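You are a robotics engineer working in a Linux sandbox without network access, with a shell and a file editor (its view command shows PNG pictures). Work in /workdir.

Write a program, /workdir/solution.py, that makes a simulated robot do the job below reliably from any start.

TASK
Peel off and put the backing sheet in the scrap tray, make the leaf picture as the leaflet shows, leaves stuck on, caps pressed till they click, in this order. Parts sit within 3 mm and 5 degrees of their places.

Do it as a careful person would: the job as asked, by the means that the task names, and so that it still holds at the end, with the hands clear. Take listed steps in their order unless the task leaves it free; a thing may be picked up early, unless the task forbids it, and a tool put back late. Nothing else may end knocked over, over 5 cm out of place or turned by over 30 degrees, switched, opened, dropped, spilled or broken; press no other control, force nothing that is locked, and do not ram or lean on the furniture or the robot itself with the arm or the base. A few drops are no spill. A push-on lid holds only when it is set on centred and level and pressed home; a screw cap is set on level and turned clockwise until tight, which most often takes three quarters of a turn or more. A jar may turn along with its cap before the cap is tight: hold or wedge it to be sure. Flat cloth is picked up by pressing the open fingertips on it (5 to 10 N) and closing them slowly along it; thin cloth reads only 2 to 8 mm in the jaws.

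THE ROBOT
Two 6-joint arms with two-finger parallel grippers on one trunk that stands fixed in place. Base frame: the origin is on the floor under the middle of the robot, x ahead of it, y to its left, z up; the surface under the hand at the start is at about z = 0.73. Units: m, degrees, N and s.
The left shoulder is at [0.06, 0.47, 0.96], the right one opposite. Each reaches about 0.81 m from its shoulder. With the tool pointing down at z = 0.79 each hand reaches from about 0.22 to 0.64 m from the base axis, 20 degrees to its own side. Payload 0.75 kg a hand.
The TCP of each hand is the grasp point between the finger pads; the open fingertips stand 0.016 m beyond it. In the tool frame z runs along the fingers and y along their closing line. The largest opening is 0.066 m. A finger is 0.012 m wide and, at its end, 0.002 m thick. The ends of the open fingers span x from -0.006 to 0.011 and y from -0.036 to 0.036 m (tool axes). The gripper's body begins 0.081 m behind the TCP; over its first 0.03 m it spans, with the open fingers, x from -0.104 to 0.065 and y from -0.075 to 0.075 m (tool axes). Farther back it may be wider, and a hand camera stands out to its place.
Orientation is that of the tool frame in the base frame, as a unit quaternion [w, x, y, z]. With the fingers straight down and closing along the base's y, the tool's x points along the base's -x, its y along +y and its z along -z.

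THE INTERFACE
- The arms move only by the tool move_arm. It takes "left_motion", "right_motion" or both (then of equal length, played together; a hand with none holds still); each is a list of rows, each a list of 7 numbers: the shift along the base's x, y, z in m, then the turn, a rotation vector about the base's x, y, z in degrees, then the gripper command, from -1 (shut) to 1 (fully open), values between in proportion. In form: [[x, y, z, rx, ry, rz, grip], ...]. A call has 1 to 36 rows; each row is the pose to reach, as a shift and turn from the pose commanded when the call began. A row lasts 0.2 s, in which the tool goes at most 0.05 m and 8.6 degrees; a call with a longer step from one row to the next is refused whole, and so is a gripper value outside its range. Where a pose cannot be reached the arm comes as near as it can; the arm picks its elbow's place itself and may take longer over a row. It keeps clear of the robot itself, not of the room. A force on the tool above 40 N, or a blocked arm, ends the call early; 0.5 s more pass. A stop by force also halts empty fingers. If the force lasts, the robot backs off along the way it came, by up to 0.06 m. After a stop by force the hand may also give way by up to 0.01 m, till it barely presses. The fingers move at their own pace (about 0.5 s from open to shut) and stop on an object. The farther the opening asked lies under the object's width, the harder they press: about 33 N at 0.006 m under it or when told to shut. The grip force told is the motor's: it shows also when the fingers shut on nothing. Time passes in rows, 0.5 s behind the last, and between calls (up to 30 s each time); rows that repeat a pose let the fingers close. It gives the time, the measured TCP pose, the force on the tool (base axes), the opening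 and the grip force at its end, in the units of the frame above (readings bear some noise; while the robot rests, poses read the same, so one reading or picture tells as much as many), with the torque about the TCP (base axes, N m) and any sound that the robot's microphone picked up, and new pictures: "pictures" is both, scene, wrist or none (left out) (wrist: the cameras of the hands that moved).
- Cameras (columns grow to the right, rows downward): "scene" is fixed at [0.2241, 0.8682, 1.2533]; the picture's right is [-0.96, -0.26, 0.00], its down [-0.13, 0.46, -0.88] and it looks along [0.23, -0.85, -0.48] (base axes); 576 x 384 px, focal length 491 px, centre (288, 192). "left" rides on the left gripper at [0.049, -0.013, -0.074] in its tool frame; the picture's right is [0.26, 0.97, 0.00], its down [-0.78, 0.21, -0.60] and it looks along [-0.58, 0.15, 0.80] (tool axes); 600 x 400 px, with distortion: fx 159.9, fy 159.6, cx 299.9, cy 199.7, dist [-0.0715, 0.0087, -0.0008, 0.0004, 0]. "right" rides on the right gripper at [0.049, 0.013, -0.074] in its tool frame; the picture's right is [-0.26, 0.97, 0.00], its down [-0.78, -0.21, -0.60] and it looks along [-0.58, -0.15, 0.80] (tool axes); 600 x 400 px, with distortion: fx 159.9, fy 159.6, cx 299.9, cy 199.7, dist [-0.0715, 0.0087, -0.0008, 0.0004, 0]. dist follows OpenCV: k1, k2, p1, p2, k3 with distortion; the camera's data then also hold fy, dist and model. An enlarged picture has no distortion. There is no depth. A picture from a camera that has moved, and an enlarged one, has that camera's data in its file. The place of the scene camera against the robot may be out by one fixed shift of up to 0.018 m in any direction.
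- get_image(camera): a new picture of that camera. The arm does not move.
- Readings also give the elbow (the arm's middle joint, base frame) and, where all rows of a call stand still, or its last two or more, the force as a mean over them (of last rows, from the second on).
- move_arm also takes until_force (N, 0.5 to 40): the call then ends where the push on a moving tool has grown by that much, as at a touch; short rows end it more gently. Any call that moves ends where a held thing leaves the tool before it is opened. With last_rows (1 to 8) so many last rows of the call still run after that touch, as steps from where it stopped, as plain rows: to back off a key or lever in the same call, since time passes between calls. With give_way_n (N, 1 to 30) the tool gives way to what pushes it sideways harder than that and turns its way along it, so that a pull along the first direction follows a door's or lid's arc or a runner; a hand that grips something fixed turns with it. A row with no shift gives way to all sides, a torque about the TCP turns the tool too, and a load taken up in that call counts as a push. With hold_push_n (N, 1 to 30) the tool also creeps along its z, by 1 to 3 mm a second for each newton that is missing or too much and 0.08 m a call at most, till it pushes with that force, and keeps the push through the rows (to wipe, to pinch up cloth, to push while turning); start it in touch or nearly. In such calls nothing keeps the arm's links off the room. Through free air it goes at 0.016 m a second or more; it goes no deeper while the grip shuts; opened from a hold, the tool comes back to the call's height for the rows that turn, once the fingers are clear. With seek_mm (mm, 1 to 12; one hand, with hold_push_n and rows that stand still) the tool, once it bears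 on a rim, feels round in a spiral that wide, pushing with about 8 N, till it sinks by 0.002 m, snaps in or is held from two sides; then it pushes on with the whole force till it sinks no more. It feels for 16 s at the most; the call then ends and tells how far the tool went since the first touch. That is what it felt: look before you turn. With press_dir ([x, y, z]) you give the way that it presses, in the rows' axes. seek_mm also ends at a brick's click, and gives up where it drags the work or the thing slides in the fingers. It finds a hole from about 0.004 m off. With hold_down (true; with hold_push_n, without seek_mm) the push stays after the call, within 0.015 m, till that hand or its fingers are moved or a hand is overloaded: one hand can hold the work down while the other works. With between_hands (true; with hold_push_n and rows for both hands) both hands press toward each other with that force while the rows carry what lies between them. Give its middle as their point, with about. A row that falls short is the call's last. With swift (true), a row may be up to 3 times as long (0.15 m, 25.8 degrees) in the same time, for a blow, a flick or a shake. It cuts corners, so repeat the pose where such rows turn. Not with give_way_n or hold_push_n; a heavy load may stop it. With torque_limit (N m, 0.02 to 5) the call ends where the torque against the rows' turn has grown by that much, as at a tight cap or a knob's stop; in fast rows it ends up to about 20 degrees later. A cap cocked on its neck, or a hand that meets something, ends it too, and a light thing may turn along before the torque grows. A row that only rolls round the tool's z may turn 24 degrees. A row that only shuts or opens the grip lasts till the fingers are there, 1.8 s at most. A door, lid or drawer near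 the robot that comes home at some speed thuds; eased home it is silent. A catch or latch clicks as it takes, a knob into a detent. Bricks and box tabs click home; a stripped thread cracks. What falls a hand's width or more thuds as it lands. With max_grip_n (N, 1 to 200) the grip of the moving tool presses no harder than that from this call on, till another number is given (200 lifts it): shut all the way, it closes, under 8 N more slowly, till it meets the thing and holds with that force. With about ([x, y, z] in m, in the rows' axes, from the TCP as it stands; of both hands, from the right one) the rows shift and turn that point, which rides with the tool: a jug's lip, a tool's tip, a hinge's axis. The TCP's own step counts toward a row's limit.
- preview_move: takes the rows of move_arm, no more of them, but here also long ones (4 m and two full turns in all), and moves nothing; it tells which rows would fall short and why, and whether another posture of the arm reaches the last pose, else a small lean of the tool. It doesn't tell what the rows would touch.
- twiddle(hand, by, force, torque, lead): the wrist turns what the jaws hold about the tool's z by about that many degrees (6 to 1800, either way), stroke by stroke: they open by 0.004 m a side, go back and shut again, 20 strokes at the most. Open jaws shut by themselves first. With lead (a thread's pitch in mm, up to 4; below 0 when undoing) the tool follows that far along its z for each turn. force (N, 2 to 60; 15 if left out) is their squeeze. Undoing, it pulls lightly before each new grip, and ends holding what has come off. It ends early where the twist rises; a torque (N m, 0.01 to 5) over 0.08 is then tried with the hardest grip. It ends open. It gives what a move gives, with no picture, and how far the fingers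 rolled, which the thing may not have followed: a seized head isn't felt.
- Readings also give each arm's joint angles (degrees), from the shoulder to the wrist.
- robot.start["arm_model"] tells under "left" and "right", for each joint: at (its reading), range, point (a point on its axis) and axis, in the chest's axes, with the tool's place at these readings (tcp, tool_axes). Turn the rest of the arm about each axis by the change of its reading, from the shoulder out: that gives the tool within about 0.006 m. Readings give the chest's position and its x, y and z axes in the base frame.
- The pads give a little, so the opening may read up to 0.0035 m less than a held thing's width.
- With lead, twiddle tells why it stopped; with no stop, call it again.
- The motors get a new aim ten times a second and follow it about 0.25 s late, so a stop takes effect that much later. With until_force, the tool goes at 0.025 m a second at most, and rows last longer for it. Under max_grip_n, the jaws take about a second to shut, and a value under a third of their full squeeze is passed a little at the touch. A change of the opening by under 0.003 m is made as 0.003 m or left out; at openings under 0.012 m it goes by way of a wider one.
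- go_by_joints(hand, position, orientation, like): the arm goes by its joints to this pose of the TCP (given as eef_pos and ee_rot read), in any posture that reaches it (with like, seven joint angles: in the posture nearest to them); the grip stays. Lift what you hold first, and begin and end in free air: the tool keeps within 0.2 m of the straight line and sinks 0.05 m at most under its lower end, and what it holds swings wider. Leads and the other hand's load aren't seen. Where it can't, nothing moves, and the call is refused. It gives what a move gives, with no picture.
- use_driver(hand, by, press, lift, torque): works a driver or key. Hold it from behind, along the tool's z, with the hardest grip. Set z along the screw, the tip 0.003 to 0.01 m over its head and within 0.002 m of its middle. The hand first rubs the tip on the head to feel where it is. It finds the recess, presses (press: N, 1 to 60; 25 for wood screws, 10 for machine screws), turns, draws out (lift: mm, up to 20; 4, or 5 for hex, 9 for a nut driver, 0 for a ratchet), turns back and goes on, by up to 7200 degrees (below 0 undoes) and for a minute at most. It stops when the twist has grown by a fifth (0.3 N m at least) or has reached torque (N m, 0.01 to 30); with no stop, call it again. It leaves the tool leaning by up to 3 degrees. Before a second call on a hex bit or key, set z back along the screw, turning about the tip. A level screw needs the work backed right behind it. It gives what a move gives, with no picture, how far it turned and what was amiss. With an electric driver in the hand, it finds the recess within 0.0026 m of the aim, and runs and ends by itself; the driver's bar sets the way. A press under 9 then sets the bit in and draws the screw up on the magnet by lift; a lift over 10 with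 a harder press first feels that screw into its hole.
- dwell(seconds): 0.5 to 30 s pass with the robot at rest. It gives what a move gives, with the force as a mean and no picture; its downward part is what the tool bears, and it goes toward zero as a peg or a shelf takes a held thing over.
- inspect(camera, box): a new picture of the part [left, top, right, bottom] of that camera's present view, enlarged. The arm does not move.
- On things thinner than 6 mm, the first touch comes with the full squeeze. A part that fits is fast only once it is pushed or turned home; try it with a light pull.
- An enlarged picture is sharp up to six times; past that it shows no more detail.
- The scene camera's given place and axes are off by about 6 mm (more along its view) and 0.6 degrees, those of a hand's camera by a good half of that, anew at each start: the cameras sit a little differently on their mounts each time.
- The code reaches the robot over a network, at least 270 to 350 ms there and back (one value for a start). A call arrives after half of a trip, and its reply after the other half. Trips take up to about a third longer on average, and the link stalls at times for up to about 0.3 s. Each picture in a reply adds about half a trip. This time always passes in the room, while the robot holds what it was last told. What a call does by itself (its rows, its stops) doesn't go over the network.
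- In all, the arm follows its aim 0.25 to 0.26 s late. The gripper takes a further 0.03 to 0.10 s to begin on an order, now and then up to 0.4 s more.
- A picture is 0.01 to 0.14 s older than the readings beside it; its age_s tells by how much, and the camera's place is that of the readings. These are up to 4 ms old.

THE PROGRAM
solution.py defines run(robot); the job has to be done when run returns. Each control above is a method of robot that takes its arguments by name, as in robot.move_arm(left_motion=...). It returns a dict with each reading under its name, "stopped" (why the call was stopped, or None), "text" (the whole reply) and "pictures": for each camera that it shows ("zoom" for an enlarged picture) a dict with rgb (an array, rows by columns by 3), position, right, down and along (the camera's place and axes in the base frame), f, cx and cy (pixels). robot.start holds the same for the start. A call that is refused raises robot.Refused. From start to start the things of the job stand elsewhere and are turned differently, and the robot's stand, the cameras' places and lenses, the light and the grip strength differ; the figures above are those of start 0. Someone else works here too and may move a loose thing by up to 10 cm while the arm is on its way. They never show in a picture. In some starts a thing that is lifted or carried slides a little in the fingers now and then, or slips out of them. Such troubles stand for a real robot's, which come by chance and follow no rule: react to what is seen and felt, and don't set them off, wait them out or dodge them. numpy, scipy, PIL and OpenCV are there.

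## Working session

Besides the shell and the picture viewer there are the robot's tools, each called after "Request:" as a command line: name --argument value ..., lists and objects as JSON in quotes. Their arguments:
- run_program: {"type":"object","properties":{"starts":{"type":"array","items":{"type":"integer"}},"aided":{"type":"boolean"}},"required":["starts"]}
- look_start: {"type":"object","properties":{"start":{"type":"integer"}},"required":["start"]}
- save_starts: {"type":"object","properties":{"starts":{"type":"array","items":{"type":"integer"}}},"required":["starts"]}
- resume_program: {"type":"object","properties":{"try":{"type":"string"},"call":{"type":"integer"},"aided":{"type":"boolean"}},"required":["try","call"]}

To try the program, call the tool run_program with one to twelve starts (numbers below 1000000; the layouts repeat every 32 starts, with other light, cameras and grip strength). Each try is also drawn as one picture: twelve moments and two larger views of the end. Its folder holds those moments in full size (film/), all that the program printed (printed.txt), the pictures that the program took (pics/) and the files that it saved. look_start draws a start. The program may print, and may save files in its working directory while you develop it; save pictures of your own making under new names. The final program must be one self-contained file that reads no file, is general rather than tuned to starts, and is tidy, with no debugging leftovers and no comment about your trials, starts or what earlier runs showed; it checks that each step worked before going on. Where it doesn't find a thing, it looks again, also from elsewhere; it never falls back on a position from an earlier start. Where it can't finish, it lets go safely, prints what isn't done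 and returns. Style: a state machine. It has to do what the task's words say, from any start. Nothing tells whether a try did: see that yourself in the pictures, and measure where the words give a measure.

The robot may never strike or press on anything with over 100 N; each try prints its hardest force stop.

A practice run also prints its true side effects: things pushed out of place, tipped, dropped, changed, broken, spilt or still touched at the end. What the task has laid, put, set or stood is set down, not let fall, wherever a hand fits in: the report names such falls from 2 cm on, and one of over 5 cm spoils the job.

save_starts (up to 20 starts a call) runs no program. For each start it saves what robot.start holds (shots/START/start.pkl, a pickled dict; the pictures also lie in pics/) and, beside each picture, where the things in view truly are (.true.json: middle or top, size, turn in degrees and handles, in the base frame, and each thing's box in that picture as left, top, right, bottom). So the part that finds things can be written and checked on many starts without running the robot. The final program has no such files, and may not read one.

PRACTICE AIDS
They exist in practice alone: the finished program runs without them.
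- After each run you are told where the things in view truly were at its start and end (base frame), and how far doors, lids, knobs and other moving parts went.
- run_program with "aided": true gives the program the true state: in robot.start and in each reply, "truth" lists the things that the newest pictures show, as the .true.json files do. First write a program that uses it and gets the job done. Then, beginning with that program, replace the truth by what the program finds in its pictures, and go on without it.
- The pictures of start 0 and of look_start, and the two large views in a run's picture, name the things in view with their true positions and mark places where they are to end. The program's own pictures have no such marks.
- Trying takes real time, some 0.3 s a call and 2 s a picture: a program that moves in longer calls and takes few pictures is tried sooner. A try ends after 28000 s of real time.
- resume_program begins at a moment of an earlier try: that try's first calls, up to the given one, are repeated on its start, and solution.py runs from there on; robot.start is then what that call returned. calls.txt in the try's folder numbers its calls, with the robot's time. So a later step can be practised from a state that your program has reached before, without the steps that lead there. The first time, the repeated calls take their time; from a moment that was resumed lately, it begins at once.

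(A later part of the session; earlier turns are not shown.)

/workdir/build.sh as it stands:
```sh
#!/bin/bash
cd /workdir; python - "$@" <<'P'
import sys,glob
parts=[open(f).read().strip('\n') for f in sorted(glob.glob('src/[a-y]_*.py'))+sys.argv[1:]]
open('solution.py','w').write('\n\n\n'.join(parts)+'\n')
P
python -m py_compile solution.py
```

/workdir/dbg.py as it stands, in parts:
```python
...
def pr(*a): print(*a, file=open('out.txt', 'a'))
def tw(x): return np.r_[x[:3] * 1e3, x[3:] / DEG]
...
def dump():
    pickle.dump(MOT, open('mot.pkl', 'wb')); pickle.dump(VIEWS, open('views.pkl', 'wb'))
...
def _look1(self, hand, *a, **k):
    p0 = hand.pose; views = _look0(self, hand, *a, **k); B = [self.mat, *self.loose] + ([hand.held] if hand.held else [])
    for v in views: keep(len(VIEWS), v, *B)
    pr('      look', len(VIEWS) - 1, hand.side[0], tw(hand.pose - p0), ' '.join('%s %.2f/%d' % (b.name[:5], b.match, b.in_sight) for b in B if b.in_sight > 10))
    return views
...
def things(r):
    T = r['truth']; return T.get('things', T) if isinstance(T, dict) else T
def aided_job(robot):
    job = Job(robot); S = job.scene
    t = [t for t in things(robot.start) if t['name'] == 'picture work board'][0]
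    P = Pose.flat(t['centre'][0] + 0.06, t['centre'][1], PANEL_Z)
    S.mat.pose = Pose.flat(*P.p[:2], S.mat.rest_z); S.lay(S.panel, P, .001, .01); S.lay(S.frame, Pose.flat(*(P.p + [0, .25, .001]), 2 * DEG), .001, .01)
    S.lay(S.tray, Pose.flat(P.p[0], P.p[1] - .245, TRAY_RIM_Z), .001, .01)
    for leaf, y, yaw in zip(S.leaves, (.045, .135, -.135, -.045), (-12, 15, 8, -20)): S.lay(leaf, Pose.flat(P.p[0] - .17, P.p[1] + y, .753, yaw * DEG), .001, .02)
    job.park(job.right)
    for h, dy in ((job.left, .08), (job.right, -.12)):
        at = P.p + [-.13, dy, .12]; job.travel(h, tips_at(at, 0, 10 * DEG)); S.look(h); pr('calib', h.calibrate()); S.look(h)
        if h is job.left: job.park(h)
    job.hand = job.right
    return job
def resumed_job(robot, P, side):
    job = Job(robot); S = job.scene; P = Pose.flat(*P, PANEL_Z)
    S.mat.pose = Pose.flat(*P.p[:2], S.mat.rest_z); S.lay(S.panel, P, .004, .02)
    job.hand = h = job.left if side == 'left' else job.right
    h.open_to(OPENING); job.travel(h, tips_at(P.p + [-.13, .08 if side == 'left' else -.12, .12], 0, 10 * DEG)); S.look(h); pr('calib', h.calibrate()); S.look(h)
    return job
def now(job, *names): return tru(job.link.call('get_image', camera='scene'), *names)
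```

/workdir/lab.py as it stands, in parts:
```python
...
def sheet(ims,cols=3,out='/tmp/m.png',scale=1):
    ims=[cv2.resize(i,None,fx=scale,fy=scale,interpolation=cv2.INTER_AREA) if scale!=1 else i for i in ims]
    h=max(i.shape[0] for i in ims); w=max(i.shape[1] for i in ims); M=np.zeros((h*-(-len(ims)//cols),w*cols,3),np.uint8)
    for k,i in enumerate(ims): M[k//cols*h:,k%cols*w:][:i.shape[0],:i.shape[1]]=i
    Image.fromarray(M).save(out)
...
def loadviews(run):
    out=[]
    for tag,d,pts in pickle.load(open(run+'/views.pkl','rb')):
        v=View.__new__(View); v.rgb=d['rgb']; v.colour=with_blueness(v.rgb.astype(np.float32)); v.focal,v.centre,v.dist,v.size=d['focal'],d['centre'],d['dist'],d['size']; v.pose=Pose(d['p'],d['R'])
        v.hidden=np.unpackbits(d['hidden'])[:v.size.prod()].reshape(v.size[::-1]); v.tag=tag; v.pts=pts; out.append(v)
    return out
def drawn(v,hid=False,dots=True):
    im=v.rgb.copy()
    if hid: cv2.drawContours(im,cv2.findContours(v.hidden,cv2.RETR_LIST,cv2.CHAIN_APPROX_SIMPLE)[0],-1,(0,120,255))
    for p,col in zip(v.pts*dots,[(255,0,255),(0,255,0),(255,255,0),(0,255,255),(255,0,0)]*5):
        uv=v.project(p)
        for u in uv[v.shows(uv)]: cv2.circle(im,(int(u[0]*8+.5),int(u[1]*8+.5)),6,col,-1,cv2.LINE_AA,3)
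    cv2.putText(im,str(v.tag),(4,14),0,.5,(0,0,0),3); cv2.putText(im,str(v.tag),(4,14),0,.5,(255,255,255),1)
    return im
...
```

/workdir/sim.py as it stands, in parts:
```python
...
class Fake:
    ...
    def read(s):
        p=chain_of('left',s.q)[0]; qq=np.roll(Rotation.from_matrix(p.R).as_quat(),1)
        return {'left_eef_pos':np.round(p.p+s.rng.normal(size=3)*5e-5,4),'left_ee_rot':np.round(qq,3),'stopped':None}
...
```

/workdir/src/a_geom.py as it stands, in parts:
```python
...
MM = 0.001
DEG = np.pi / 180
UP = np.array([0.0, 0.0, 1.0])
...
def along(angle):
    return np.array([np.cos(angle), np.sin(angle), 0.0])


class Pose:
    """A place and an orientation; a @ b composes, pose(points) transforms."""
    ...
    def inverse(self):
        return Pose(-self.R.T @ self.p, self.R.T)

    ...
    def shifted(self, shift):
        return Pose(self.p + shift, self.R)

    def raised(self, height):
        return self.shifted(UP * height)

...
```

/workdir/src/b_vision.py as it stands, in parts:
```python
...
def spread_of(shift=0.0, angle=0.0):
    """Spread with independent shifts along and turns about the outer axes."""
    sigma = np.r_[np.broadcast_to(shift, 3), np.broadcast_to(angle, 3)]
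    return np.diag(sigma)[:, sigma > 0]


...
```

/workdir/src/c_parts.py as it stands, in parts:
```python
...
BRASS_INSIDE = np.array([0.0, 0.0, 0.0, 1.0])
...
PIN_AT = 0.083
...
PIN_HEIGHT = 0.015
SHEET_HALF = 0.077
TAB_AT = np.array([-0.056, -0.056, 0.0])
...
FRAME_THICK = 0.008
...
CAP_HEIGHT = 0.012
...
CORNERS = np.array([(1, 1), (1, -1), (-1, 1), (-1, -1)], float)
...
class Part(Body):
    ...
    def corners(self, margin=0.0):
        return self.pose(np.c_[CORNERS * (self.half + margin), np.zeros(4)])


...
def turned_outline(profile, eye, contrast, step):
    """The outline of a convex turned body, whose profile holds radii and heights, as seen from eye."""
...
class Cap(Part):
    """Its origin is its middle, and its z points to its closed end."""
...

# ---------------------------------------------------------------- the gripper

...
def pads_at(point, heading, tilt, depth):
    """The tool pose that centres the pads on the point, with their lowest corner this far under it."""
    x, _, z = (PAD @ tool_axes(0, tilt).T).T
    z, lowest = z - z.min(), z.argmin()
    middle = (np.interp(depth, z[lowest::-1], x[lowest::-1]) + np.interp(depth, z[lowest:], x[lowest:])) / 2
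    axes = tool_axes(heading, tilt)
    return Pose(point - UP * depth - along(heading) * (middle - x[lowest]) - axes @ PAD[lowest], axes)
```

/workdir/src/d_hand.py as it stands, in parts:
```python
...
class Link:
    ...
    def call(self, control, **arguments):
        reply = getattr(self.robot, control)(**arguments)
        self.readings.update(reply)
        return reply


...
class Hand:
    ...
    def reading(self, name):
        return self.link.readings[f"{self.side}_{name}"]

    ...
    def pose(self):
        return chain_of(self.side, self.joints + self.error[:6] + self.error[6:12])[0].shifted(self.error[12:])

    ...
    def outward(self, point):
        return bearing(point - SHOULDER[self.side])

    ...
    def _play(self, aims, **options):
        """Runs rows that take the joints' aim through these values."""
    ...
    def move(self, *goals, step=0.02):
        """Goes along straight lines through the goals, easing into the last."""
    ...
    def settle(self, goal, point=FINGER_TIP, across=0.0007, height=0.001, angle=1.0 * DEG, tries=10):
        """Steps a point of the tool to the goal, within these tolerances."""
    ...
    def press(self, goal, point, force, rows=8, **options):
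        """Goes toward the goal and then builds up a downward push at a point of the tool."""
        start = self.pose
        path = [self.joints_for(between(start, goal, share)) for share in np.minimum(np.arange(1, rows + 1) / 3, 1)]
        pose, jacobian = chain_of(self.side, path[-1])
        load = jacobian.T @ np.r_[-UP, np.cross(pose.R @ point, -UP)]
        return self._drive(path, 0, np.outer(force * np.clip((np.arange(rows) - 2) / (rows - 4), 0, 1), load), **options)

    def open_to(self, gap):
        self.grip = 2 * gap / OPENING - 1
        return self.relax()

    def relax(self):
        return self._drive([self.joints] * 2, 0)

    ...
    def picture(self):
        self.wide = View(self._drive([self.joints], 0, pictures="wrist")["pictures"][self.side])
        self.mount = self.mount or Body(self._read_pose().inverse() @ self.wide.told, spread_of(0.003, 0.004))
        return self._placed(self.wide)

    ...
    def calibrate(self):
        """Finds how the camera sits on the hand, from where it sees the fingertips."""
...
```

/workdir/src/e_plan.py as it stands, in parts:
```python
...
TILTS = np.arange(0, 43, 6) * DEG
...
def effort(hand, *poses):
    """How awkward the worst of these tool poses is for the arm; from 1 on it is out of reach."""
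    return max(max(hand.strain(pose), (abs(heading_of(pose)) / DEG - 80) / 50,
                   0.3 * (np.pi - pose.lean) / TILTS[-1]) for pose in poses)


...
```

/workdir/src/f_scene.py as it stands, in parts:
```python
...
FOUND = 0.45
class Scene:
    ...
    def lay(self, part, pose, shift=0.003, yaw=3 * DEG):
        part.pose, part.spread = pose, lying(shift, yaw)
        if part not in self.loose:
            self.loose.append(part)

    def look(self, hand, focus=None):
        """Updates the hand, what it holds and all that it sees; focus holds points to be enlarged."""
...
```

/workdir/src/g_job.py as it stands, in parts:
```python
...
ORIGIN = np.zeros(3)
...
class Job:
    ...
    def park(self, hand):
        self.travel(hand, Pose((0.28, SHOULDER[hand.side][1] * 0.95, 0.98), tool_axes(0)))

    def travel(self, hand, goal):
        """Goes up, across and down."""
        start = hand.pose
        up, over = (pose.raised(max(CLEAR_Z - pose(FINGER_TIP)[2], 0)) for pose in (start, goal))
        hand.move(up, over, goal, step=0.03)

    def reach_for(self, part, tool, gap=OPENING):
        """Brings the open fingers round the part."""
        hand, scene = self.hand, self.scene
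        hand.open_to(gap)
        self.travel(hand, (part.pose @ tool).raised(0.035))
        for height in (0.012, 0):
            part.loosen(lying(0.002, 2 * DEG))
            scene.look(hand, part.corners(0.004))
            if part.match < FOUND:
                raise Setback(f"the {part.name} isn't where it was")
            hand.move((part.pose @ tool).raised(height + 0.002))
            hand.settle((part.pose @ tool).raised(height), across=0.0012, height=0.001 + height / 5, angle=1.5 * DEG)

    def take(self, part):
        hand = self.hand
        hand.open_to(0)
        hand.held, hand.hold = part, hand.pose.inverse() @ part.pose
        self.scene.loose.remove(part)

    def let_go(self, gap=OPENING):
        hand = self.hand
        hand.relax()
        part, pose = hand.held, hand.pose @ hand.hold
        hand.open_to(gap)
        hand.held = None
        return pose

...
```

View /tmp/m.png

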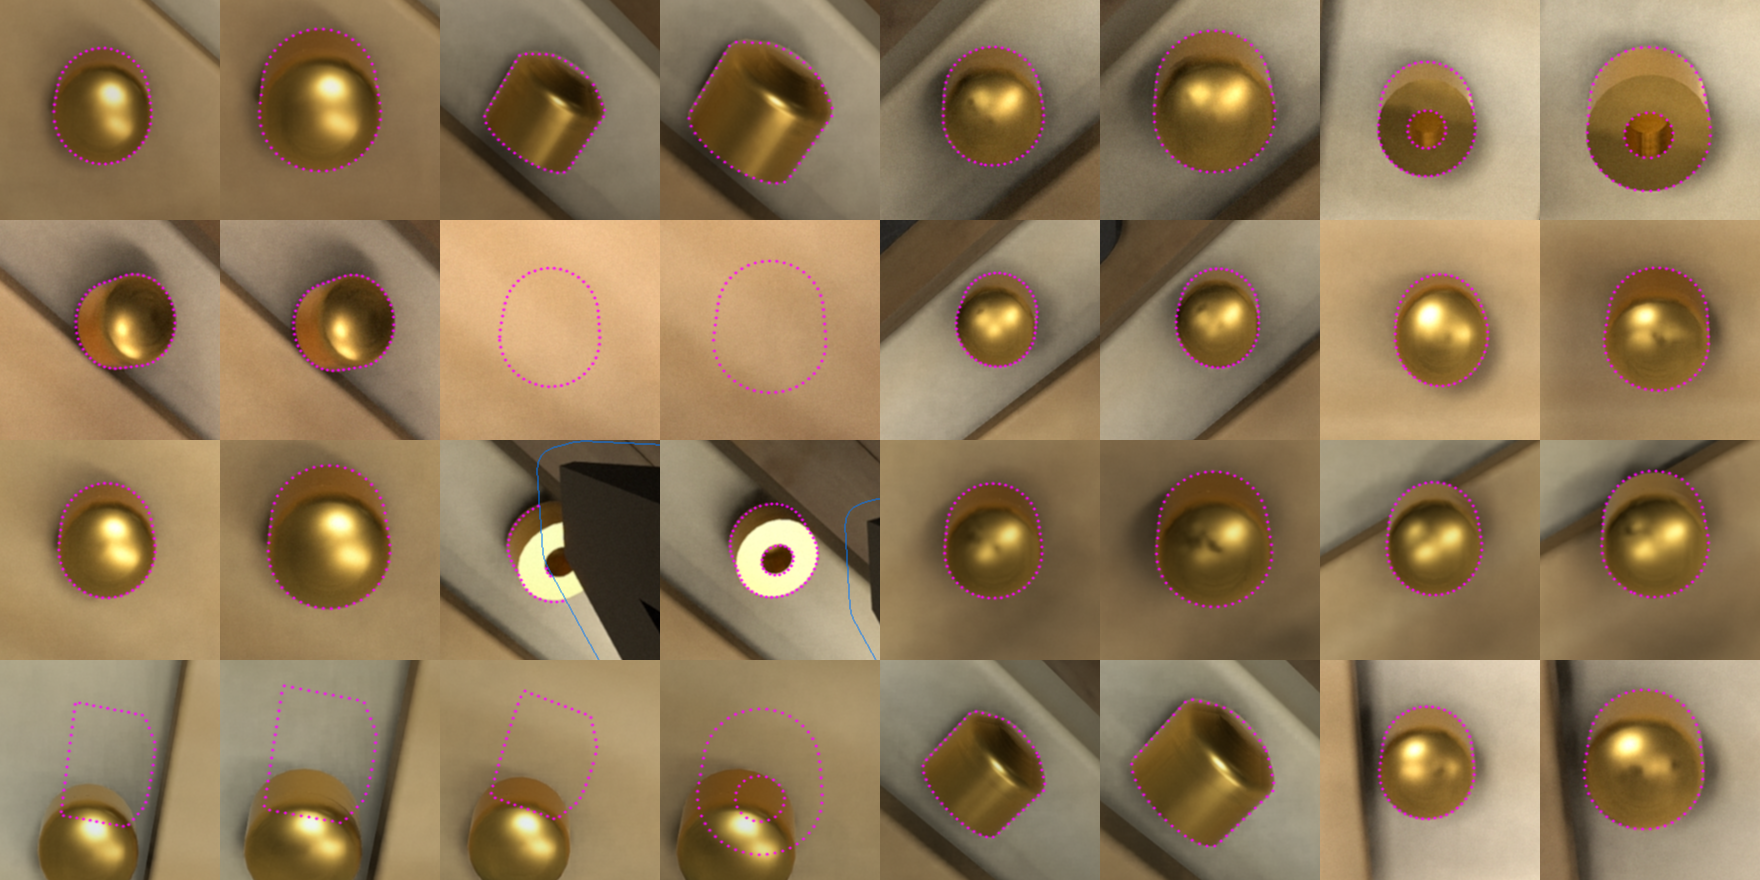

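```bash
cd /workdir && sed -i 's/CAP_PROFILE = .*/CAP_PROFILE = MM * np.array([(7.37, -5.9), (7.37, 3.9), (4.4, 5.9)])/' src/c_parts.py && cat > exp.py <<'E'
def cap_tool(tilt, heading):
    return pads_at(ORIGIN, heading, tilt, 0.0035)
def run(robot):
    try:
        job = resumed_job(robot, (0.458, 0.120), 'left'); S = job.scene; h = job.hand
        S.lay(S.frame, S.panel.pose.raised(FRAME_THICK), .004, .03); S.loose.remove(S.panel); S.look(h); S.look(h)
        caps = sorted([t['centre'] for t in things(job.link.call('get_image', camera='scene')) if 'cap' in t['name'] and 'centre' in t], key=lambda c: -c[1]); pr(caps)
        for c, corner, off, force in zip(caps, ((1, 1), (-1, 1), (1, -1)), (0, 0.001, 0.002), (4, 4, 4)):
            cap = Cap(); S.lay(cap, Pose(c), .002, 0)
            seat = lambda: Pose(S.frame.pose(np.r_[np.multiply(corner, PIN_AT), CAP_HEIGHT / 2]))
            tilt = min(TILTS, key=lambda t: effort(h, seat() @ cap_tool(t, h.outward(seat().p))))
            hd = h.outward(seat().p); tool = cap_tool(tilt, hd); pr('tilt', tilt / DEG, hd / DEG)
            # look at the pin first
            h.open_to(.03); job.travel(h, (seat() @ tool).raised(.03)); S.look(h, seat()(np.c_[CORNERS * .015, np.zeros(4)]))
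            job.reach_for(cap, tool, 0.03); job.take(cap); cap.slack = spread_of(.0015, 5 * DEG)
            S.look(h, cap.corners(.006)); pr('held', h.gap, tw(h.hold.inverse() - tool), cap.match)
            above = lambda z: (seat() @ h.hold.inverse()).shifted([0, off, z])
            h.move(h.pose.raised(.03), above(.02))
            for z in (.012, .0095):
                S.look(h, np.r_[seat()(np.c_[CORNERS * .03, np.zeros(4)])]); pr('carried', h.gap, tw(h.hold.inverse() - tool), cap.match)
                ok = h.settle(above(z), h.hold.p, across=.0005, height=.001, angle=1.5 * DEG); pr('settled', ok, tw(h.pose @ h.hold - seat()))
            for z, f in ((.004, 2), (0, 4), (0, 10), (0, 18), (0, 26)):
                r = h.press(above(z), h.hold.p, f); pr('down', z, f, tw(h.pose @ h.hold - seat()), h.reading('contact_force'), h.gap)
            h.relax(); S.look(h, seat()(np.c_[CORNERS * .015, np.zeros(4)]));  pr('after', h.gap, tw(h.hold.inverse() - tool), cap.match)
            job.let_go(.03); h.move(h.pose.raised(.02)); S.look(h, seat()(np.c_[CORNERS * .015, np.zeros(4)]))
            pr(now(job, 'cap', 'frame', 'foil'))
        job.park(h)
    finally: dump()
E
./build.sh dbg.py exp.py
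```

```text
(no output)
```

Request:
resume_program --try "028_start11" --call 263 --aided true

```text
start 11: the program crashed; ended at 411 s after 16 calls; force stops 0; side effects: none; picture: runs/030_start11/film.png
truly, at the start (base frame, m): backing sheet middle [0.46, 0.122, 0.761], turned -90.0 degrees; scrap tray top [0.46, -0.123, 0.743], turned -90.0 degrees; inked leaf middle [0.29, 0.167, 0.75], turned -102.0 degrees; inked leaf middle [0.29, 0.257, 0.75], turned -75.0 degrees; inked leaf middle [0.29, -0.013, 0.75], turned -82.0 degrees; inked leaf middle [0.29, 0.077, 0.75], turned -110.0 degrees; window frame middle [0.46, 0.372, 0.743], turned -88.0 degrees; corner cap middle [0.299, 0.362, 0.745], turned -139.0 degrees; corner cap middle [0.284, 0.322, 0.745], turned 150.0 degrees; corner cap middle [0.226, 0.123, 0.745], turned -169.0 degrees; corner cap middle [0.267, -0.125, 0.745], turned 145.0 degrees; picture work board middle [0.4, 0.122, 0.738], turned -90.0 degrees; scrap tray middle [0.46, -0.123, 0.749], turned -90.0 degrees; foil panel middle [0.46, 0.122, 0.751], turned -90.0 degrees; leaf picture leaflet middle [0.736, 0.121, 0.863], turned -85.0 degrees; leaf pane middle [0.396, 0.608, 0.739], turned 0.0 degrees
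truly, at the end (base frame, m): backing sheet middle [0.46, -0.126, 0.758], turned -90.0 degrees; inked leaf middle [0.5, 0.159, 0.749], turned -65.0 degrees; inked leaf middle [0.499, 0.077, 0.749], turned -116.0 degrees; inked leaf middle [0.416, 0.159, 0.749], turned -51.0 degrees; inked leaf middle [0.416, 0.078, 0.749], turned -124.0 degrees; window frame middle [0.459, 0.117, 0.75], turned -90.0 degrees; corner cap middle [0.299, 0.362, 0.745], turned -139.0 degrees; corner cap middle [0.284, 0.322, 0.745], turned 150.0 degrees; corner cap middle [0.226, 0.123, 0.745], turned -169.0 degrees; corner cap middle [0.267, -0.125, 0.745], turned 145.0 degrees; picture work board middle [0.4, 0.122, 0.738], turned -90.0 degrees; foil panel middle [0.458, 0.117, 0.751], turned -90.0 degrees; leaf pane middle [0.396, 0.608, 0.739], turned 0.0 degrees; leaf pane middle [0.501, 0.597, 0.739], turned 144.0 degrees; leaf pane middle [0.494, 0.674, 0.739], turned 38.0 degrees; leaf pane middle [0.621, 0.612, 0.74], turned 86.0 degrees
Traceback (most recent call last):
  File "solution.py", line 1180, in run
    job.reach_for(cap, tool, 0.03); job.take(cap); cap.slack = spread_of(.0015, 5 * DEG)
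    ~~~~~~~~~~~~~^^^^^^^^^^^^^^^^^
  File "solution.py", line 976, in reach_for
    raise Setback(f"the {part.name} isn't where it was")
<run_path>.Setback: the cap isn't where it was
```

```bash
cd /workdir && cat runs/030_start11/out.txt; cat > vv.py <<'E'
import sys
from lab import *
run=sorted(glob.glob('runs/'+sys.argv[1]+'*'))[0]; V=loadviews(run)
idx=eval('np.r_[%s]'%sys.argv[2]) if len(sys.argv)>2 else range(len(V))
sheet([drawn(V[i],'h' in sys.argv[3:],'n' not in sys.argv[3:]) for i in idx if i<len(V)],3 if len(idx)!=4 else 2)
E
python vv.py 030
```

```text
      look 0 l [ 5.27 16.32  0.16  2.64 -1.1  -1.17] mat 0.85/128 panel 0.51/162
calib True
      look 1 l [-0.04 -0.26  1.61 -0.12 -0.08 -0.25] mat 0.49/133 panel 0.27/174
      look 2 l [-0.16 -0.13  4.13 -0.05  0.75 -0.06] mat 0.46/109 frame 0.19/239
      look 3 l [-0.17 -0.33  1.45 -0.18  0.15 -0.13] mat 0.47/109 frame 0.20/240
[[0.299, 0.362, 0.745], [0.284, 0.322, 0.745], [0.226, 0.123, 0.745], [0.267, -0.125, 0.745]]
tilt 6.0 -29.640762306741202
      look 5 l [-3.44  4.18 -9.02  1.14  0.37  0.38] mat 0.26/52 frame 0.28/153
      look 7 l [ 3.27 -1.48  2.07 -0.02 -0.92 -0.31] mat 0.51/32 frame 0.35/40 cap 0.00/104
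```

View /tmp/m.png

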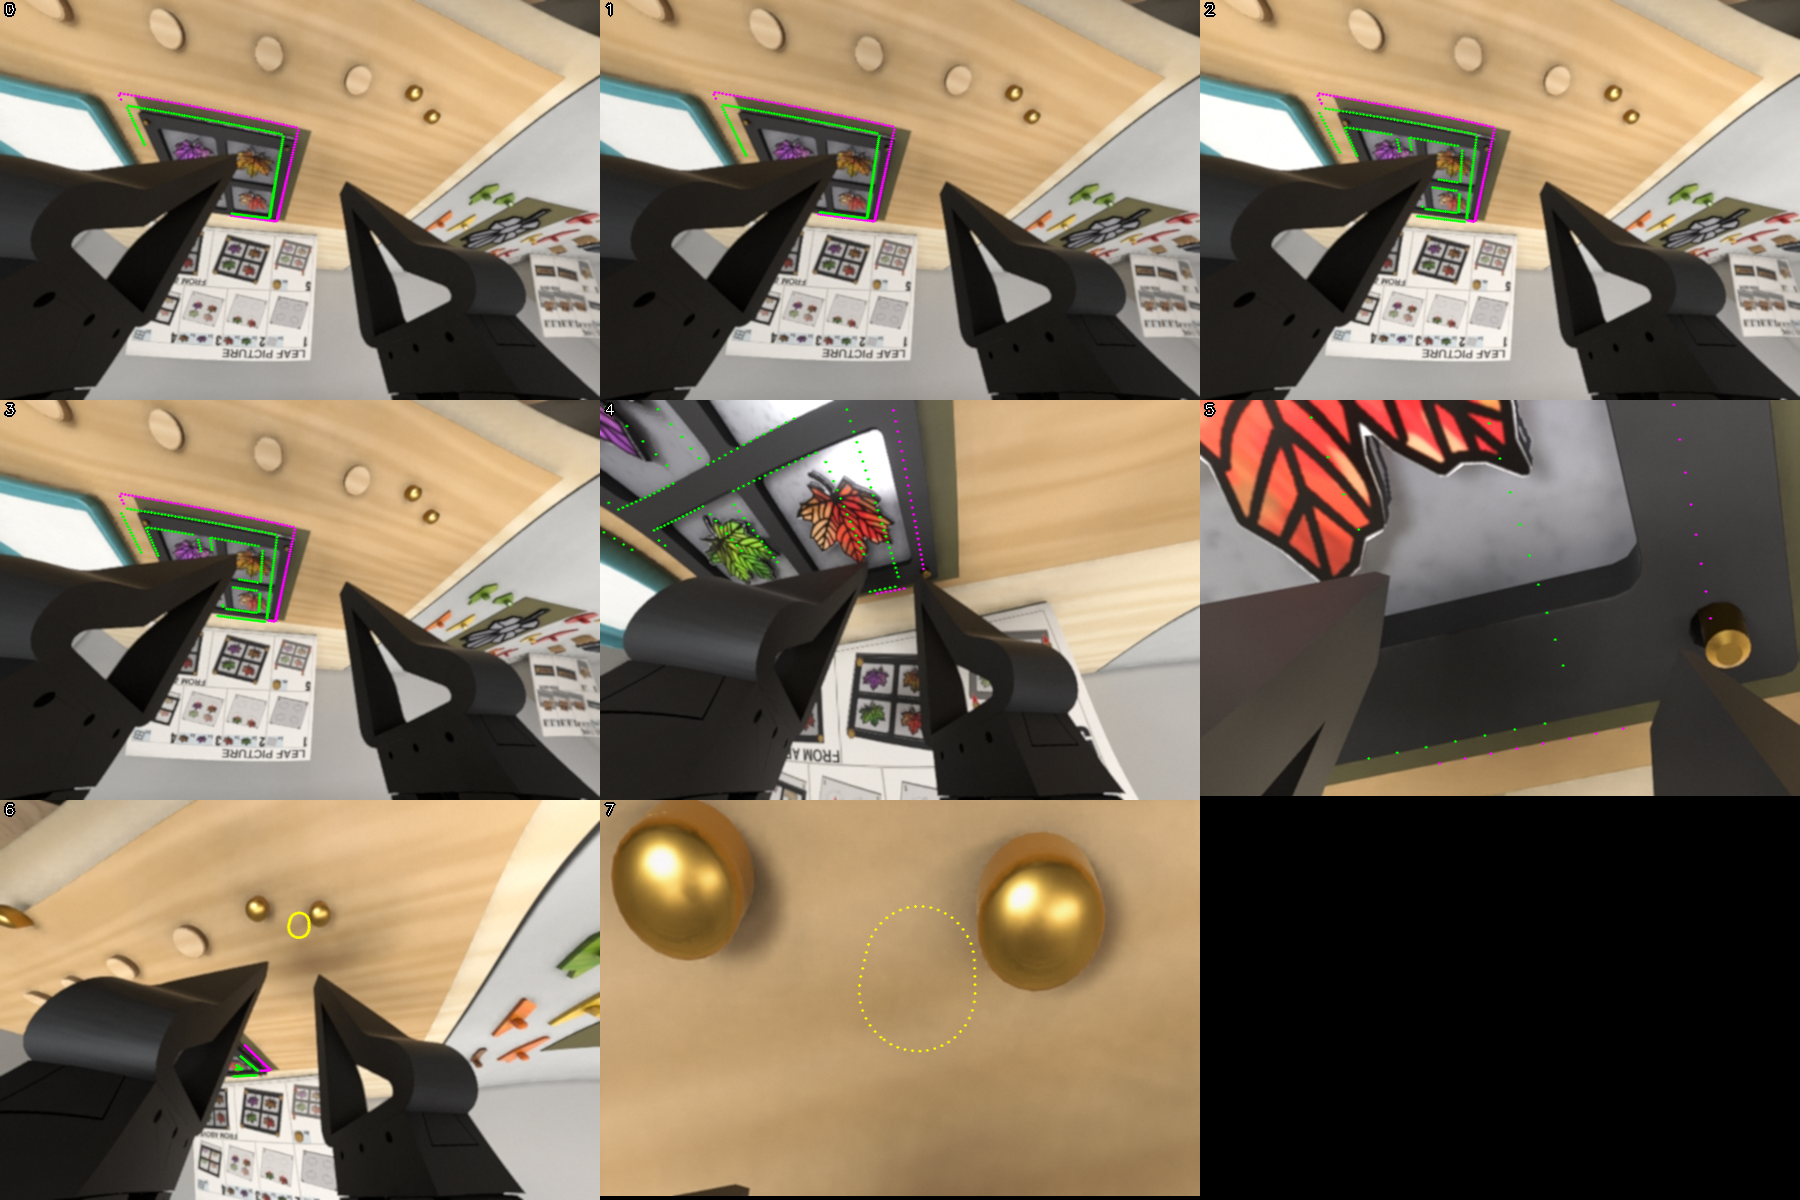

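```bash
cd /workdir && python - <<'E'
s=open('dbg.py').read()
s=s.replace("def resumed_job(robot, P, side):","def resumed_job(robot, P, side, framed=False):")
s=s.replace("S.lay(S.panel, P, .004, .02)\n","S.lay(S.panel, P, .004, .02)\n    if framed: S.lay(S.frame, P.raised(FRAME_THICK), .004, .03); S.loose.remove(S.panel)\n")
open('dbg.py','w').write(s)
s=open('exp.py').read()
s=s.replace("(0.458, 0.120), 'left')","(0.46, 0.122), 'left', True)").replace("S.lay(S.frame, S.panel.pose.raised(FRAME_THICK), .004, .03); S.loose.remove(S.panel); S.look(h); S.look(h)","")
open('exp.py','w').write(s)
E
./build.sh dbg.py exp.py
```

```text
(no output)
```

Request:
resume_program --try "028_start11" --call 263 --aided true

```text
start 11: the program crashed; ended at 537 s after 106 calls; force stops 0; side effects: none; picture: runs/031_start11/film.png
truly, at the start (base frame, m): backing sheet middle [0.46, 0.122, 0.761], turned -90.0 degrees; scrap tray top [0.46, -0.123, 0.743], turned -90.0 degrees; inked leaf middle [0.29, 0.167, 0.75], turned -102.0 degrees; inked leaf middle [0.29, 0.257, 0.75], turned -75.0 degrees; inked leaf middle [0.29, -0.013, 0.75], turned -82.0 degrees; inked leaf middle [0.29, 0.077, 0.75], turned -110.0 degrees; window frame middle [0.46, 0.372, 0.743], turned -88.0 degrees; corner cap middle [0.299, 0.362, 0.745], turned -139.0 degrees; corner cap middle [0.284, 0.322, 0.745], turned 150.0 degrees; corner cap middle [0.226, 0.123, 0.745], turned -169.0 degrees; corner cap middle [0.267, -0.125, 0.745], turned 145.0 degrees; picture work board middle [0.4, 0.122, 0.738], turned -90.0 degrees; scrap tray middle [0.46, -0.123, 0.749], turned -90.0 degrees; foil panel middle [0.46, 0.122, 0.751], turned -90.0 degrees; leaf picture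 leaflet middle [0.736, 0.121, 0.863], turned -85.0 degrees; leaf pane middle [0.396, 0.608, 0.739], turned 0.0 degrees
truly, at the end (base frame, m): backing sheet middle [0.459, -0.126, 0.758], turned -90.0 degrees; scrap tray top [0.46, -0.123, 0.743], turned -90.0 degrees; inked leaf middle [0.497, 0.16, 0.749], turned -65.0 degrees; inked leaf middle [0.497, 0.079, 0.749], turned -115.0 degrees; inked leaf middle [0.414, 0.161, 0.749], turned -50.0 degrees; inked leaf middle [0.414, 0.079, 0.749], turned -124.0 degrees; window frame middle [0.456, 0.118, 0.75], turned -90.0 degrees; corner cap middle [0.539, 0.202, 0.76], turned -139.0 degrees; corner cap middle [0.379, 0.196, 0.763], turned 166.0 degrees; corner cap middle [0.226, 0.123, 0.745], turned -169.0 degrees; corner cap middle [0.267, -0.125, 0.745], turned 145.0 degrees; picture work board middle [0.4, 0.122, 0.738], turned -90.0 degrees; foil panel middle [0.456, 0.119, 0.751], turned -90.0 degrees; scrap tray middle [0.46, -0.123, 0.749], turned -90.0 degrees
Traceback (most recent call last):
  File "solution.py", line 1181, in run
    job.reach_for(cap, tool, 0.03); job.take(cap); cap.slack = spread_of(.0015, 5 * DEG)
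    ~~~~~~~~~~~~~^^^^^^^^^^^^^^^^^
  File "solution.py", line 976, in reach_for
    raise Setback(f"the {part.name} isn't where it was")
<run_path>.Setback: the cap isn't where it was
```

```bash
cd /workdir && cat runs/031_start11/out.txt
```

```text
      look 0 l [ 3.91  2.58 -1.06  2.14 -2.72 -1.38] mat 0.96/108 frame 0.68/232
calib True
      look 1 l [-0.12 -0.38  0.42 -0.02 -0.17 -0.15] mat 0.45/108 frame 0.29/253
[[0.299, 0.362, 0.745], [0.284, 0.322, 0.745], [0.226, 0.123, 0.745], [0.267, -0.125, 0.745]]
tilt 6.0 -29.185061700864285
      look 3 l [-1.59 -8.73  2.19  0.22  0.8  -0.29] mat 0.89/66 frame 0.59/208
      look 5 l [ 0.14 -0.58  1.09  0.21  0.14 -0.33] mat 0.80/33 frame 0.37/38 cap 0.60/104
      look 7 l [-1.7  -0.67 -0.3   0.01  0.42 -0.48] mat 0.84/35 frame 0.23/35 cap 0.50/106
      look 9 l [-0.1   0.46 -0.13  0.13 -0.1  -0.1 ] mat 0.79/20 cap 0.52/41
held 0.0136 [-0.95  0.41  0.09 -0.09  0.79 -0.05] 0.5196809245038414
      look 11 l [-0.14 -0.52 -0.89 -0.    0.25  0.07] mat 0.95/36 frame 0.58/157 cap 0.58/40
carried 0.0136 [-1.1   0.03  0.09 -0.14  0.61 -0.06] 0.5806878669511775
settled True [-0.38 -0.03 11.8   0.23  0.13 -0.03]
      look 13 l [ 0.91 -0.03  1.6   0.03 -0.17 -0.06] mat 0.93/41 frame 0.61/182 cap 0.37/41
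carried 0.0136 [-1.1   0.03  0.09 -0.14  0.61 -0.06] 0.3650081543890304
settled True [-0.3   0.02 10.1  -0.2   0.1   0.04]
down 0.004 2 [ 0.56  0.9   1.47  0.22 -0.03  0.03] [-12.4, 7.0, 1.6] 0.0136
down 0 4 [ 0.68  0.19 -0.69 -0.05 -0.07  0.11] [2.2, -0.6, 7.5] 0.0136
down 0 10 [-0.05  0.95 -0.62  0.16 -0.14  0.11] [15.3, -7.0, 0.9] 0.0136
   REPLY 451.5 ['heard: snap'] None
down 0 18 [ 0.72  1.06 -2.01  0.2  -0.03  0.11] [2.7, -1.1, 20.8] 0.0136
down 0 26 [-0.67  2.03 -1.98  0.34  0.05  0.11] [4.9, -2.8, 18.1] 0.0136
      look 15 l [ 1.12 -0.49  0.94 -0.09 -0.37 -0.18] mat 0.81/34 frame 0.57/126 cap 0.54/39
after 0.0136 [-0.78  0.29 -1.02 -0.55  0.01 -0.56] 0.542369104299801
      look 17 l [-0.13  0.3  -0.84 -0.09  0.01  0.17] mat 0.73/56 frame 0.58/177
[('window ', [0.458, 0.117, 0.75], -90.0, 0), ('corner ', [0.54, 0.201, 0.76], -139.0, 0), ('corner ', [0.284, 0.322, 0.745], 150.0, 0), ('corner ', [0.226, 0.123, 0.745], -169.0, 0), ('corner ', [0.267, -0.125, 0.745], 145.0, 0), ('foil pa', [0.458, 0.118, 0.751], -90.0, 0)]
tilt 0.0 -40.576692070968924
      look 19 l [-0.53 -1.9   0.82 -0.1   0.07 -0.07] mat 0.88/80 frame 0.58/205
      look 21 l [-0.15 -0.45  0.09 -0.15 -0.    0.2 ] mat 0.94/49 frame 0.38/193 cap 0.61/104
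      look 23 l [ 0.4  -0.95 -0.24 -0.37 -0.16 -0.02] mat 0.93/46 frame 0.31/187 cap 0.51/106
      look 25 l [-0.83  0.57 -0.59  0.13  0.19  0.07] mat 0.10/21 frame 0.54/91 cap 0.60/41
held 0.0139 [-0.5   0.42 -0.75 -1.12 -0.77 -0.12] 0.5982436522569287
      look 27 l [-0.05 -0.42 -0.2  -0.04 -0.05 -0.13] mat 0.93/74 frame 0.56/90 cap 0.55/40
carried 0.0139 [-0.03 -0.15 -2.17 -1.58 -2.17  0.19] 0.5491790446550457
settled True [ 0.19  1.13 11.83  0.85  0.81  0.04]
      look 29 l [-0.45  0.1   0.38 -0.04  0.14 -0.  ] mat 0.98/78 frame 0.57/99 cap 0.45/40
carried 0.0139 [ 0.28 -0.49 -2.75 -0.56 -2.45  0.46] 0.45448304137121853
settled True [-0.14  0.97  9.35 -0.22  0.98 -0.04]
down 0.004 2 [ 1.66 -0.34  8.22 -0.16 -0.33 -0.09] [-0.2, -0.9, 13.6] 0.0139
down 0 4 [ 4.19 -2.58  5.02 -0.6  -1.   -0.17] [1.0, -1.6, 14.0] 0.0138
down 0 10 [ 4.25 -2.5   3.05 -0.77 -0.78 -0.31] [8.3, -6.6, 13.2] 0.0138
down 0 18 [ 3.52 -2.13  2.41 -0.51 -0.77 -0.41] [3.7, -3.9, 22.0] 0.0136
down 0 26 [ 3.03 -1.52  1.03 -0.37 -0.71 -0.31] [7.0, -6.0, 26.1] 0.0136
      look 31 l [-0.25 -0.39  0.56 -0.04  0.02 -0.06] mat 0.93/48 frame 0.44/99 cap 0.35/37
after 0.0136 [ 0.28 -0.49 -2.75 -0.56 -2.45  0.46] 0.3549627271761957
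      look 33 l [ 0.17 -0.51  1.2  -0.09 -0.02 -0.41] mat 0.66/64 frame 0.51/188
[('window ', [0.456, 0.118, 0.75], -90.0, 0), ('corner ', [0.539, 0.202, 0.76], -139.0, 0), ('corner ', [0.379, 0.196, 0.763], 166.0, 39), ('corner ', [0.226, 0.123, 0.745], -169.0, 0), ('corner ', [0.267, -0.125, 0.745], 145.0, 0), ('foil pa', [0.456, 0.119, 0.751], -90.0, 0)]
tilt 29.999999999999996 -42.22255732913212
      look 35 l [-0.51 -0.44  0.28 -0.03  0.09 -0.05] frame 0.70/126
   REPLY 534.8 ["left hand out of reach, approached as far as the arm can: row 17 (row 17: the arm would meet the robot's body; short by 0.004 m and 0.0 degrees)"] None
      look 37 l [-2.12 -1.59 -0.13 -0.16  0.51 -0.29] mat 0.92/82 frame 0.36/97 cap 0.04/106
```

```bash
cd /workdir && python vv.py 031 3,7,9,10,11,15,17,25,27,29,31,33
```

```text
(no output)
```

View /tmp/m.png

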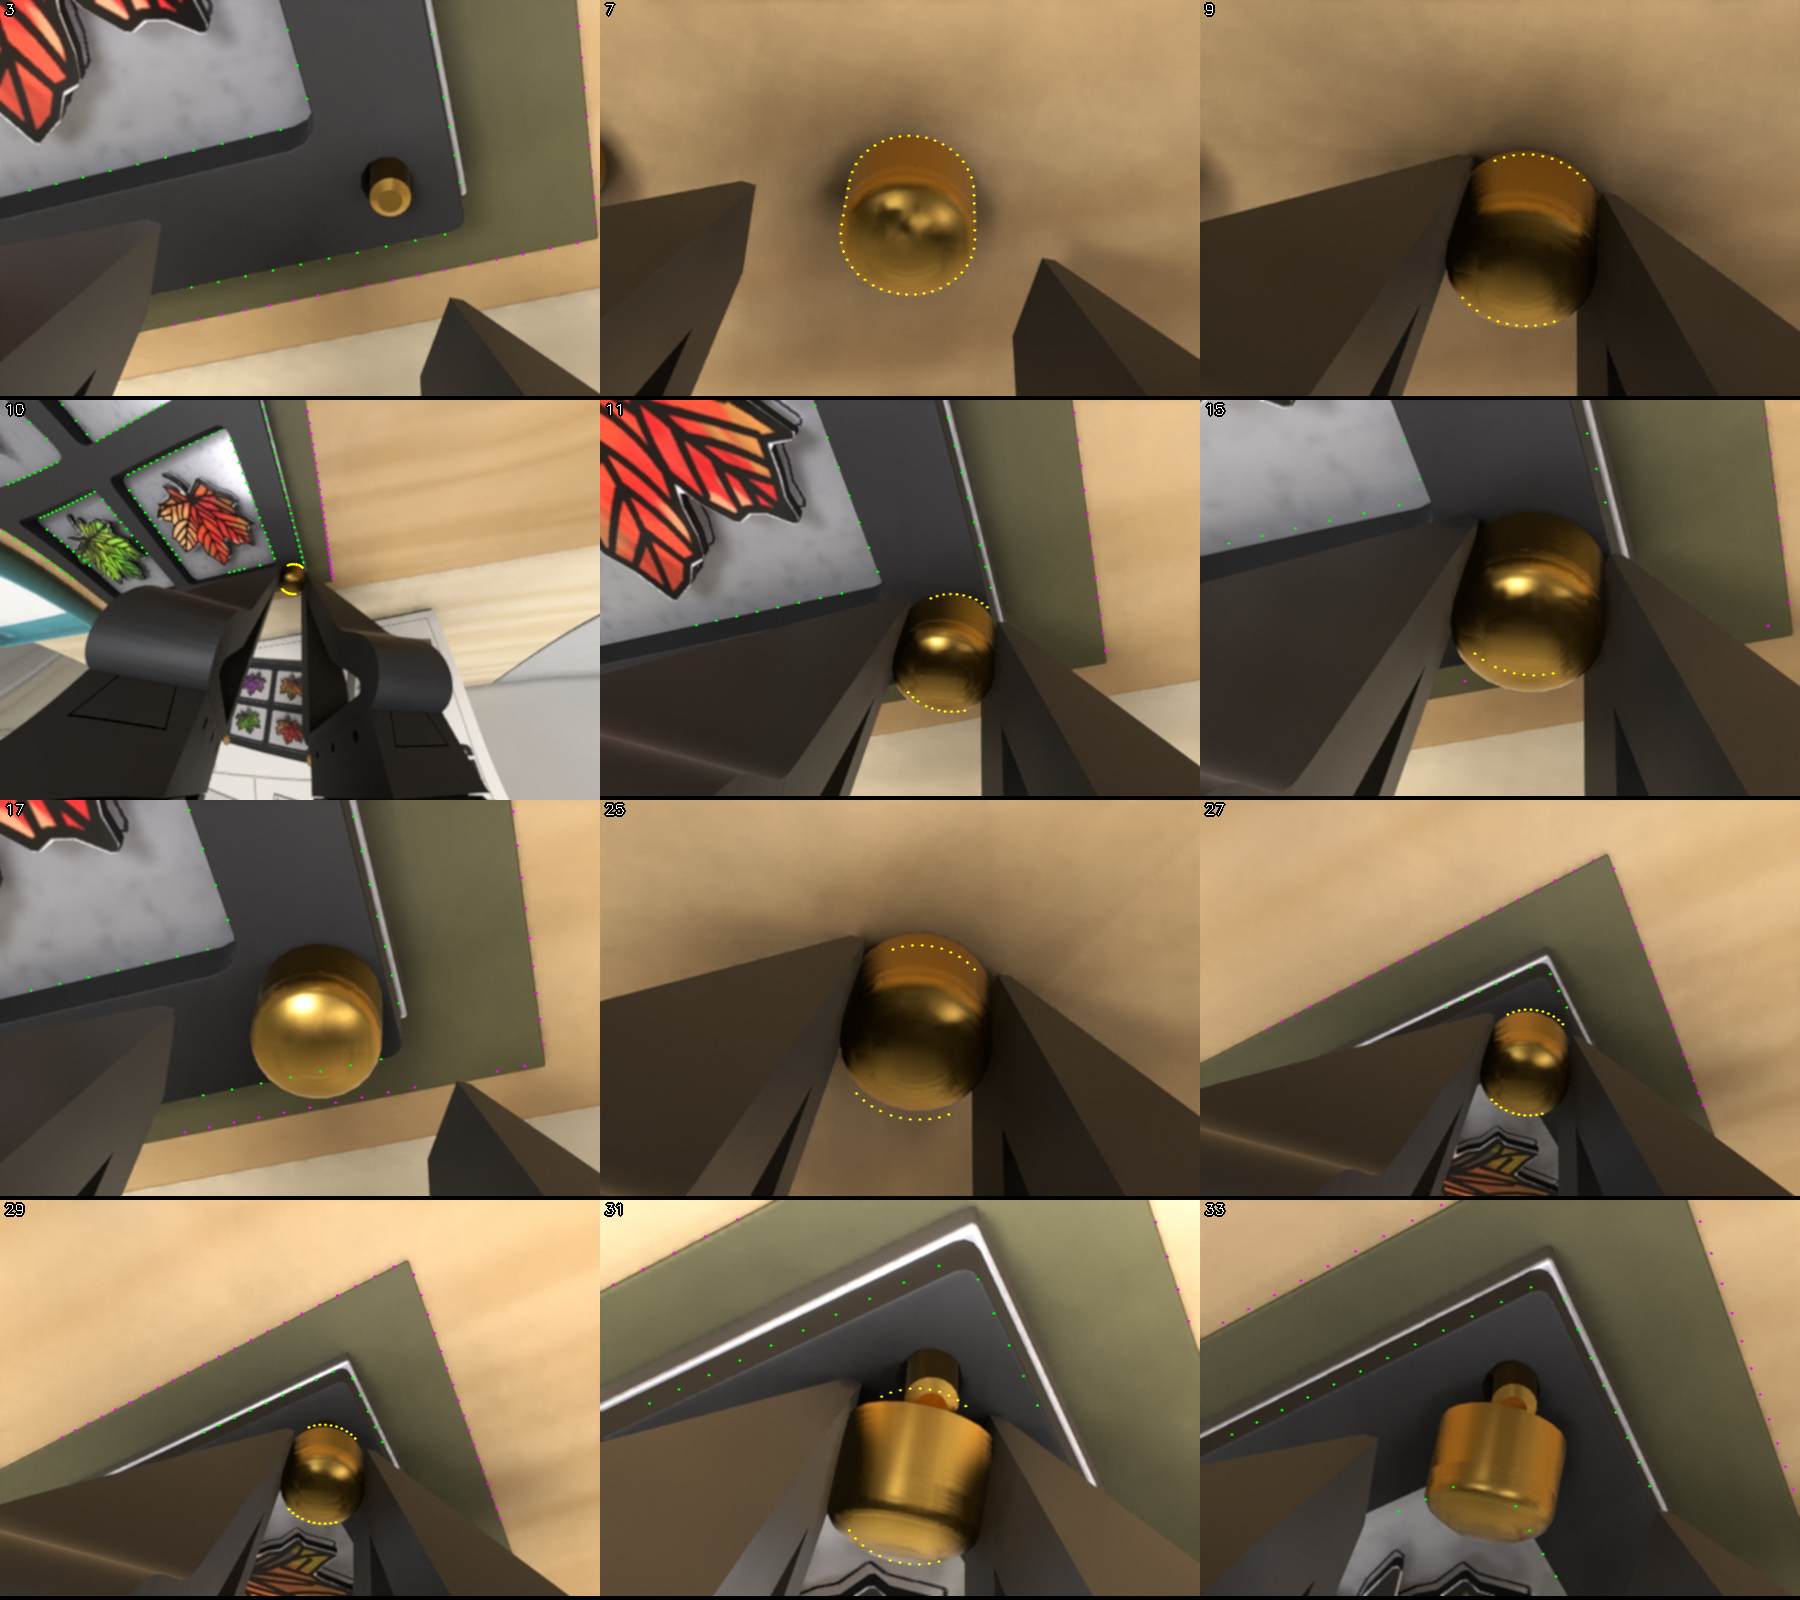

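```bash
cd /workdir && python - <<'E'
s=open('src/c_parts.py').read()
s=s.replace('''# ---------------------------------------------------------------- the gripper''','''class Pin(Part):
    """The end of a corner pin; its origin is the middle of its top."""

    half = 0.004

    def __init__(self):
        super().__init__("pin", None)

    def silhouette(self, eye):
        edges = turned_outline(PIN_PROFILE, eye, BRASS_INSIDE, 0.0005)
        return edges[edges.points[:, 2] > -0.004]

    def covers(self, points, eye):
        return np.zeros(len(points), bool)


# ---------------------------------------------------------------- the gripper''')
s=s.replace("SHEET_HALF = 0.077","PIN_PROFILE = MM * np.array([(2.3, -7.0), (2.3, -1.0), (1.3, 0.0)])\nSHEET_HALF = 0.077")
s=s.replace("< 0.011\n","< 0.009\n")
open('src/c_parts.py','w').write(s)
s=open('dbg.py').read()
s=s.replace("0, 10 * DEG)); S.look(h); pr('calib', h.calibrate()); S.look(h)","0, 10 * DEG)); h.picture(); pr('calib', h.calibrate()); S.look(h)")
s=s.replace("+ ([hand.held] if hand.held else [])\n","+ ([hand.held] if hand.held else [])\n    if hand.held: hand.held.pose = hand.pose @ hand.hold\n")
open('dbg.py','w').write(s)
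s=open('src/g_job.py').read()
s=s.replace("if part.match < FOUND:","if part.match < 0.35:")
open('src/g_job.py','w').write(s)
E
cat > exp.py <<'E'
def cap_tool(tilt, heading):
    return pads_at(ORIGIN, heading, tilt, 0.0042)
def run(robot):
    try:
        job = resumed_job(robot, (0.46, 0.122), 'left', True); S = job.scene; h = job.hand
        caps = sorted([t['centre'] for t in things(job.link.call('get_image', camera='scene')) if 'cap' in t['name'] and 'centre' in t], key=lambda c: -c[1]); pr(caps)
        for c, corner, offs in zip(caps, ((1, -1), (-1, 1)), ([(0, 0), (2, 0), (0, 2), (-2, 0), (0, -3)], [(0, 0), (2, 0), (0, 2), (-2, 0), (0, -3)])):
            cap = Cap(); S.lay(cap, Pose(c), .002, 0)
            pin = Pin(); S.lay(pin, Pose(S.frame.pose(np.r_[np.multiply(corner, PIN_AT), .007])), .001, 0)
            seat = lambda: Pose(pin.pose.p - UP * .001)
            tilt = min(TILTS, key=lambda t: effort(h, seat() @ cap_tool(t, h.outward(seat().p))))
            hd = h.outward(seat().p); tool = cap_tool(tilt, hd); pr('tilt', tilt / DEG, hd / DEG)
            job.reach_for(cap, tool, 0.03); S.look(h, cap.corners(.006)); job.take(cap)
            h.hold.p[1] = 0; cap.slack = np.c_[np.r_[along(hd) * .001, 0, 0, 0], np.r_[0, 0, .0004, 0, 0, 0], np.r_[0, 0, 0, along(hd + np.pi / 2) * 3 * DEG]]
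            pr('taken', tw(h.hold.inverse() - tool))
            S.look(h, cap.corners(.006)); pr('held', h.gap, tw(h.hold.inverse() - tool), cap.match)
            h.move(h.pose.raised(.03))
            for off in offs:
                above = lambda z: (seat() @ h.hold.inverse()).shifted(np.r_[off, 0] * MM + UP * z)
                h.move(above(.027))
                for z in (.012, .0095):
                    S.look(h, np.r_[seat()(np.c_[CORNERS * .025, np.zeros(4)]), [(h.pose @ h.hold).p]]); pr('carried', h.gap, tw(h.hold.inverse() - tool), cap.match, pin.pose.p * 1e3)
                    if z > .01: h.move(above(z + .002))
                    ok = h.settle(above(z), h.hold.p, across=.0005, height=.001, angle=1.5 * DEG)
                pr('settled', off, ok, tw(h.pose @ h.hold - seat()))
                r = h._play([h.aim] * 3, hold_push_n=8, seek_mm=4, press_dir=[0, 0, -1])
                pr('SEEK', tw(h.pose @ h.hold - seat()), h.reading('contact_force'), h.gap, now(job, 'cap', 'foil'))
                if 'snap' in r['text']: break
                h.aim = h.joints + h.sag
                h.move(h.pose.raised(.012))
            h.aim = h.joints + h.sag
            job.let_go(.03); h.move(h.pose.raised(.02)); S.look(h, seat()(np.c_[CORNERS * .015, np.zeros(4)]))
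            pr(now(job, 'cap', 'frame', 'foil'))
        job.park(h)
    finally: dump()
E
./build.sh dbg.py exp.py
```

```text
(no output)
```

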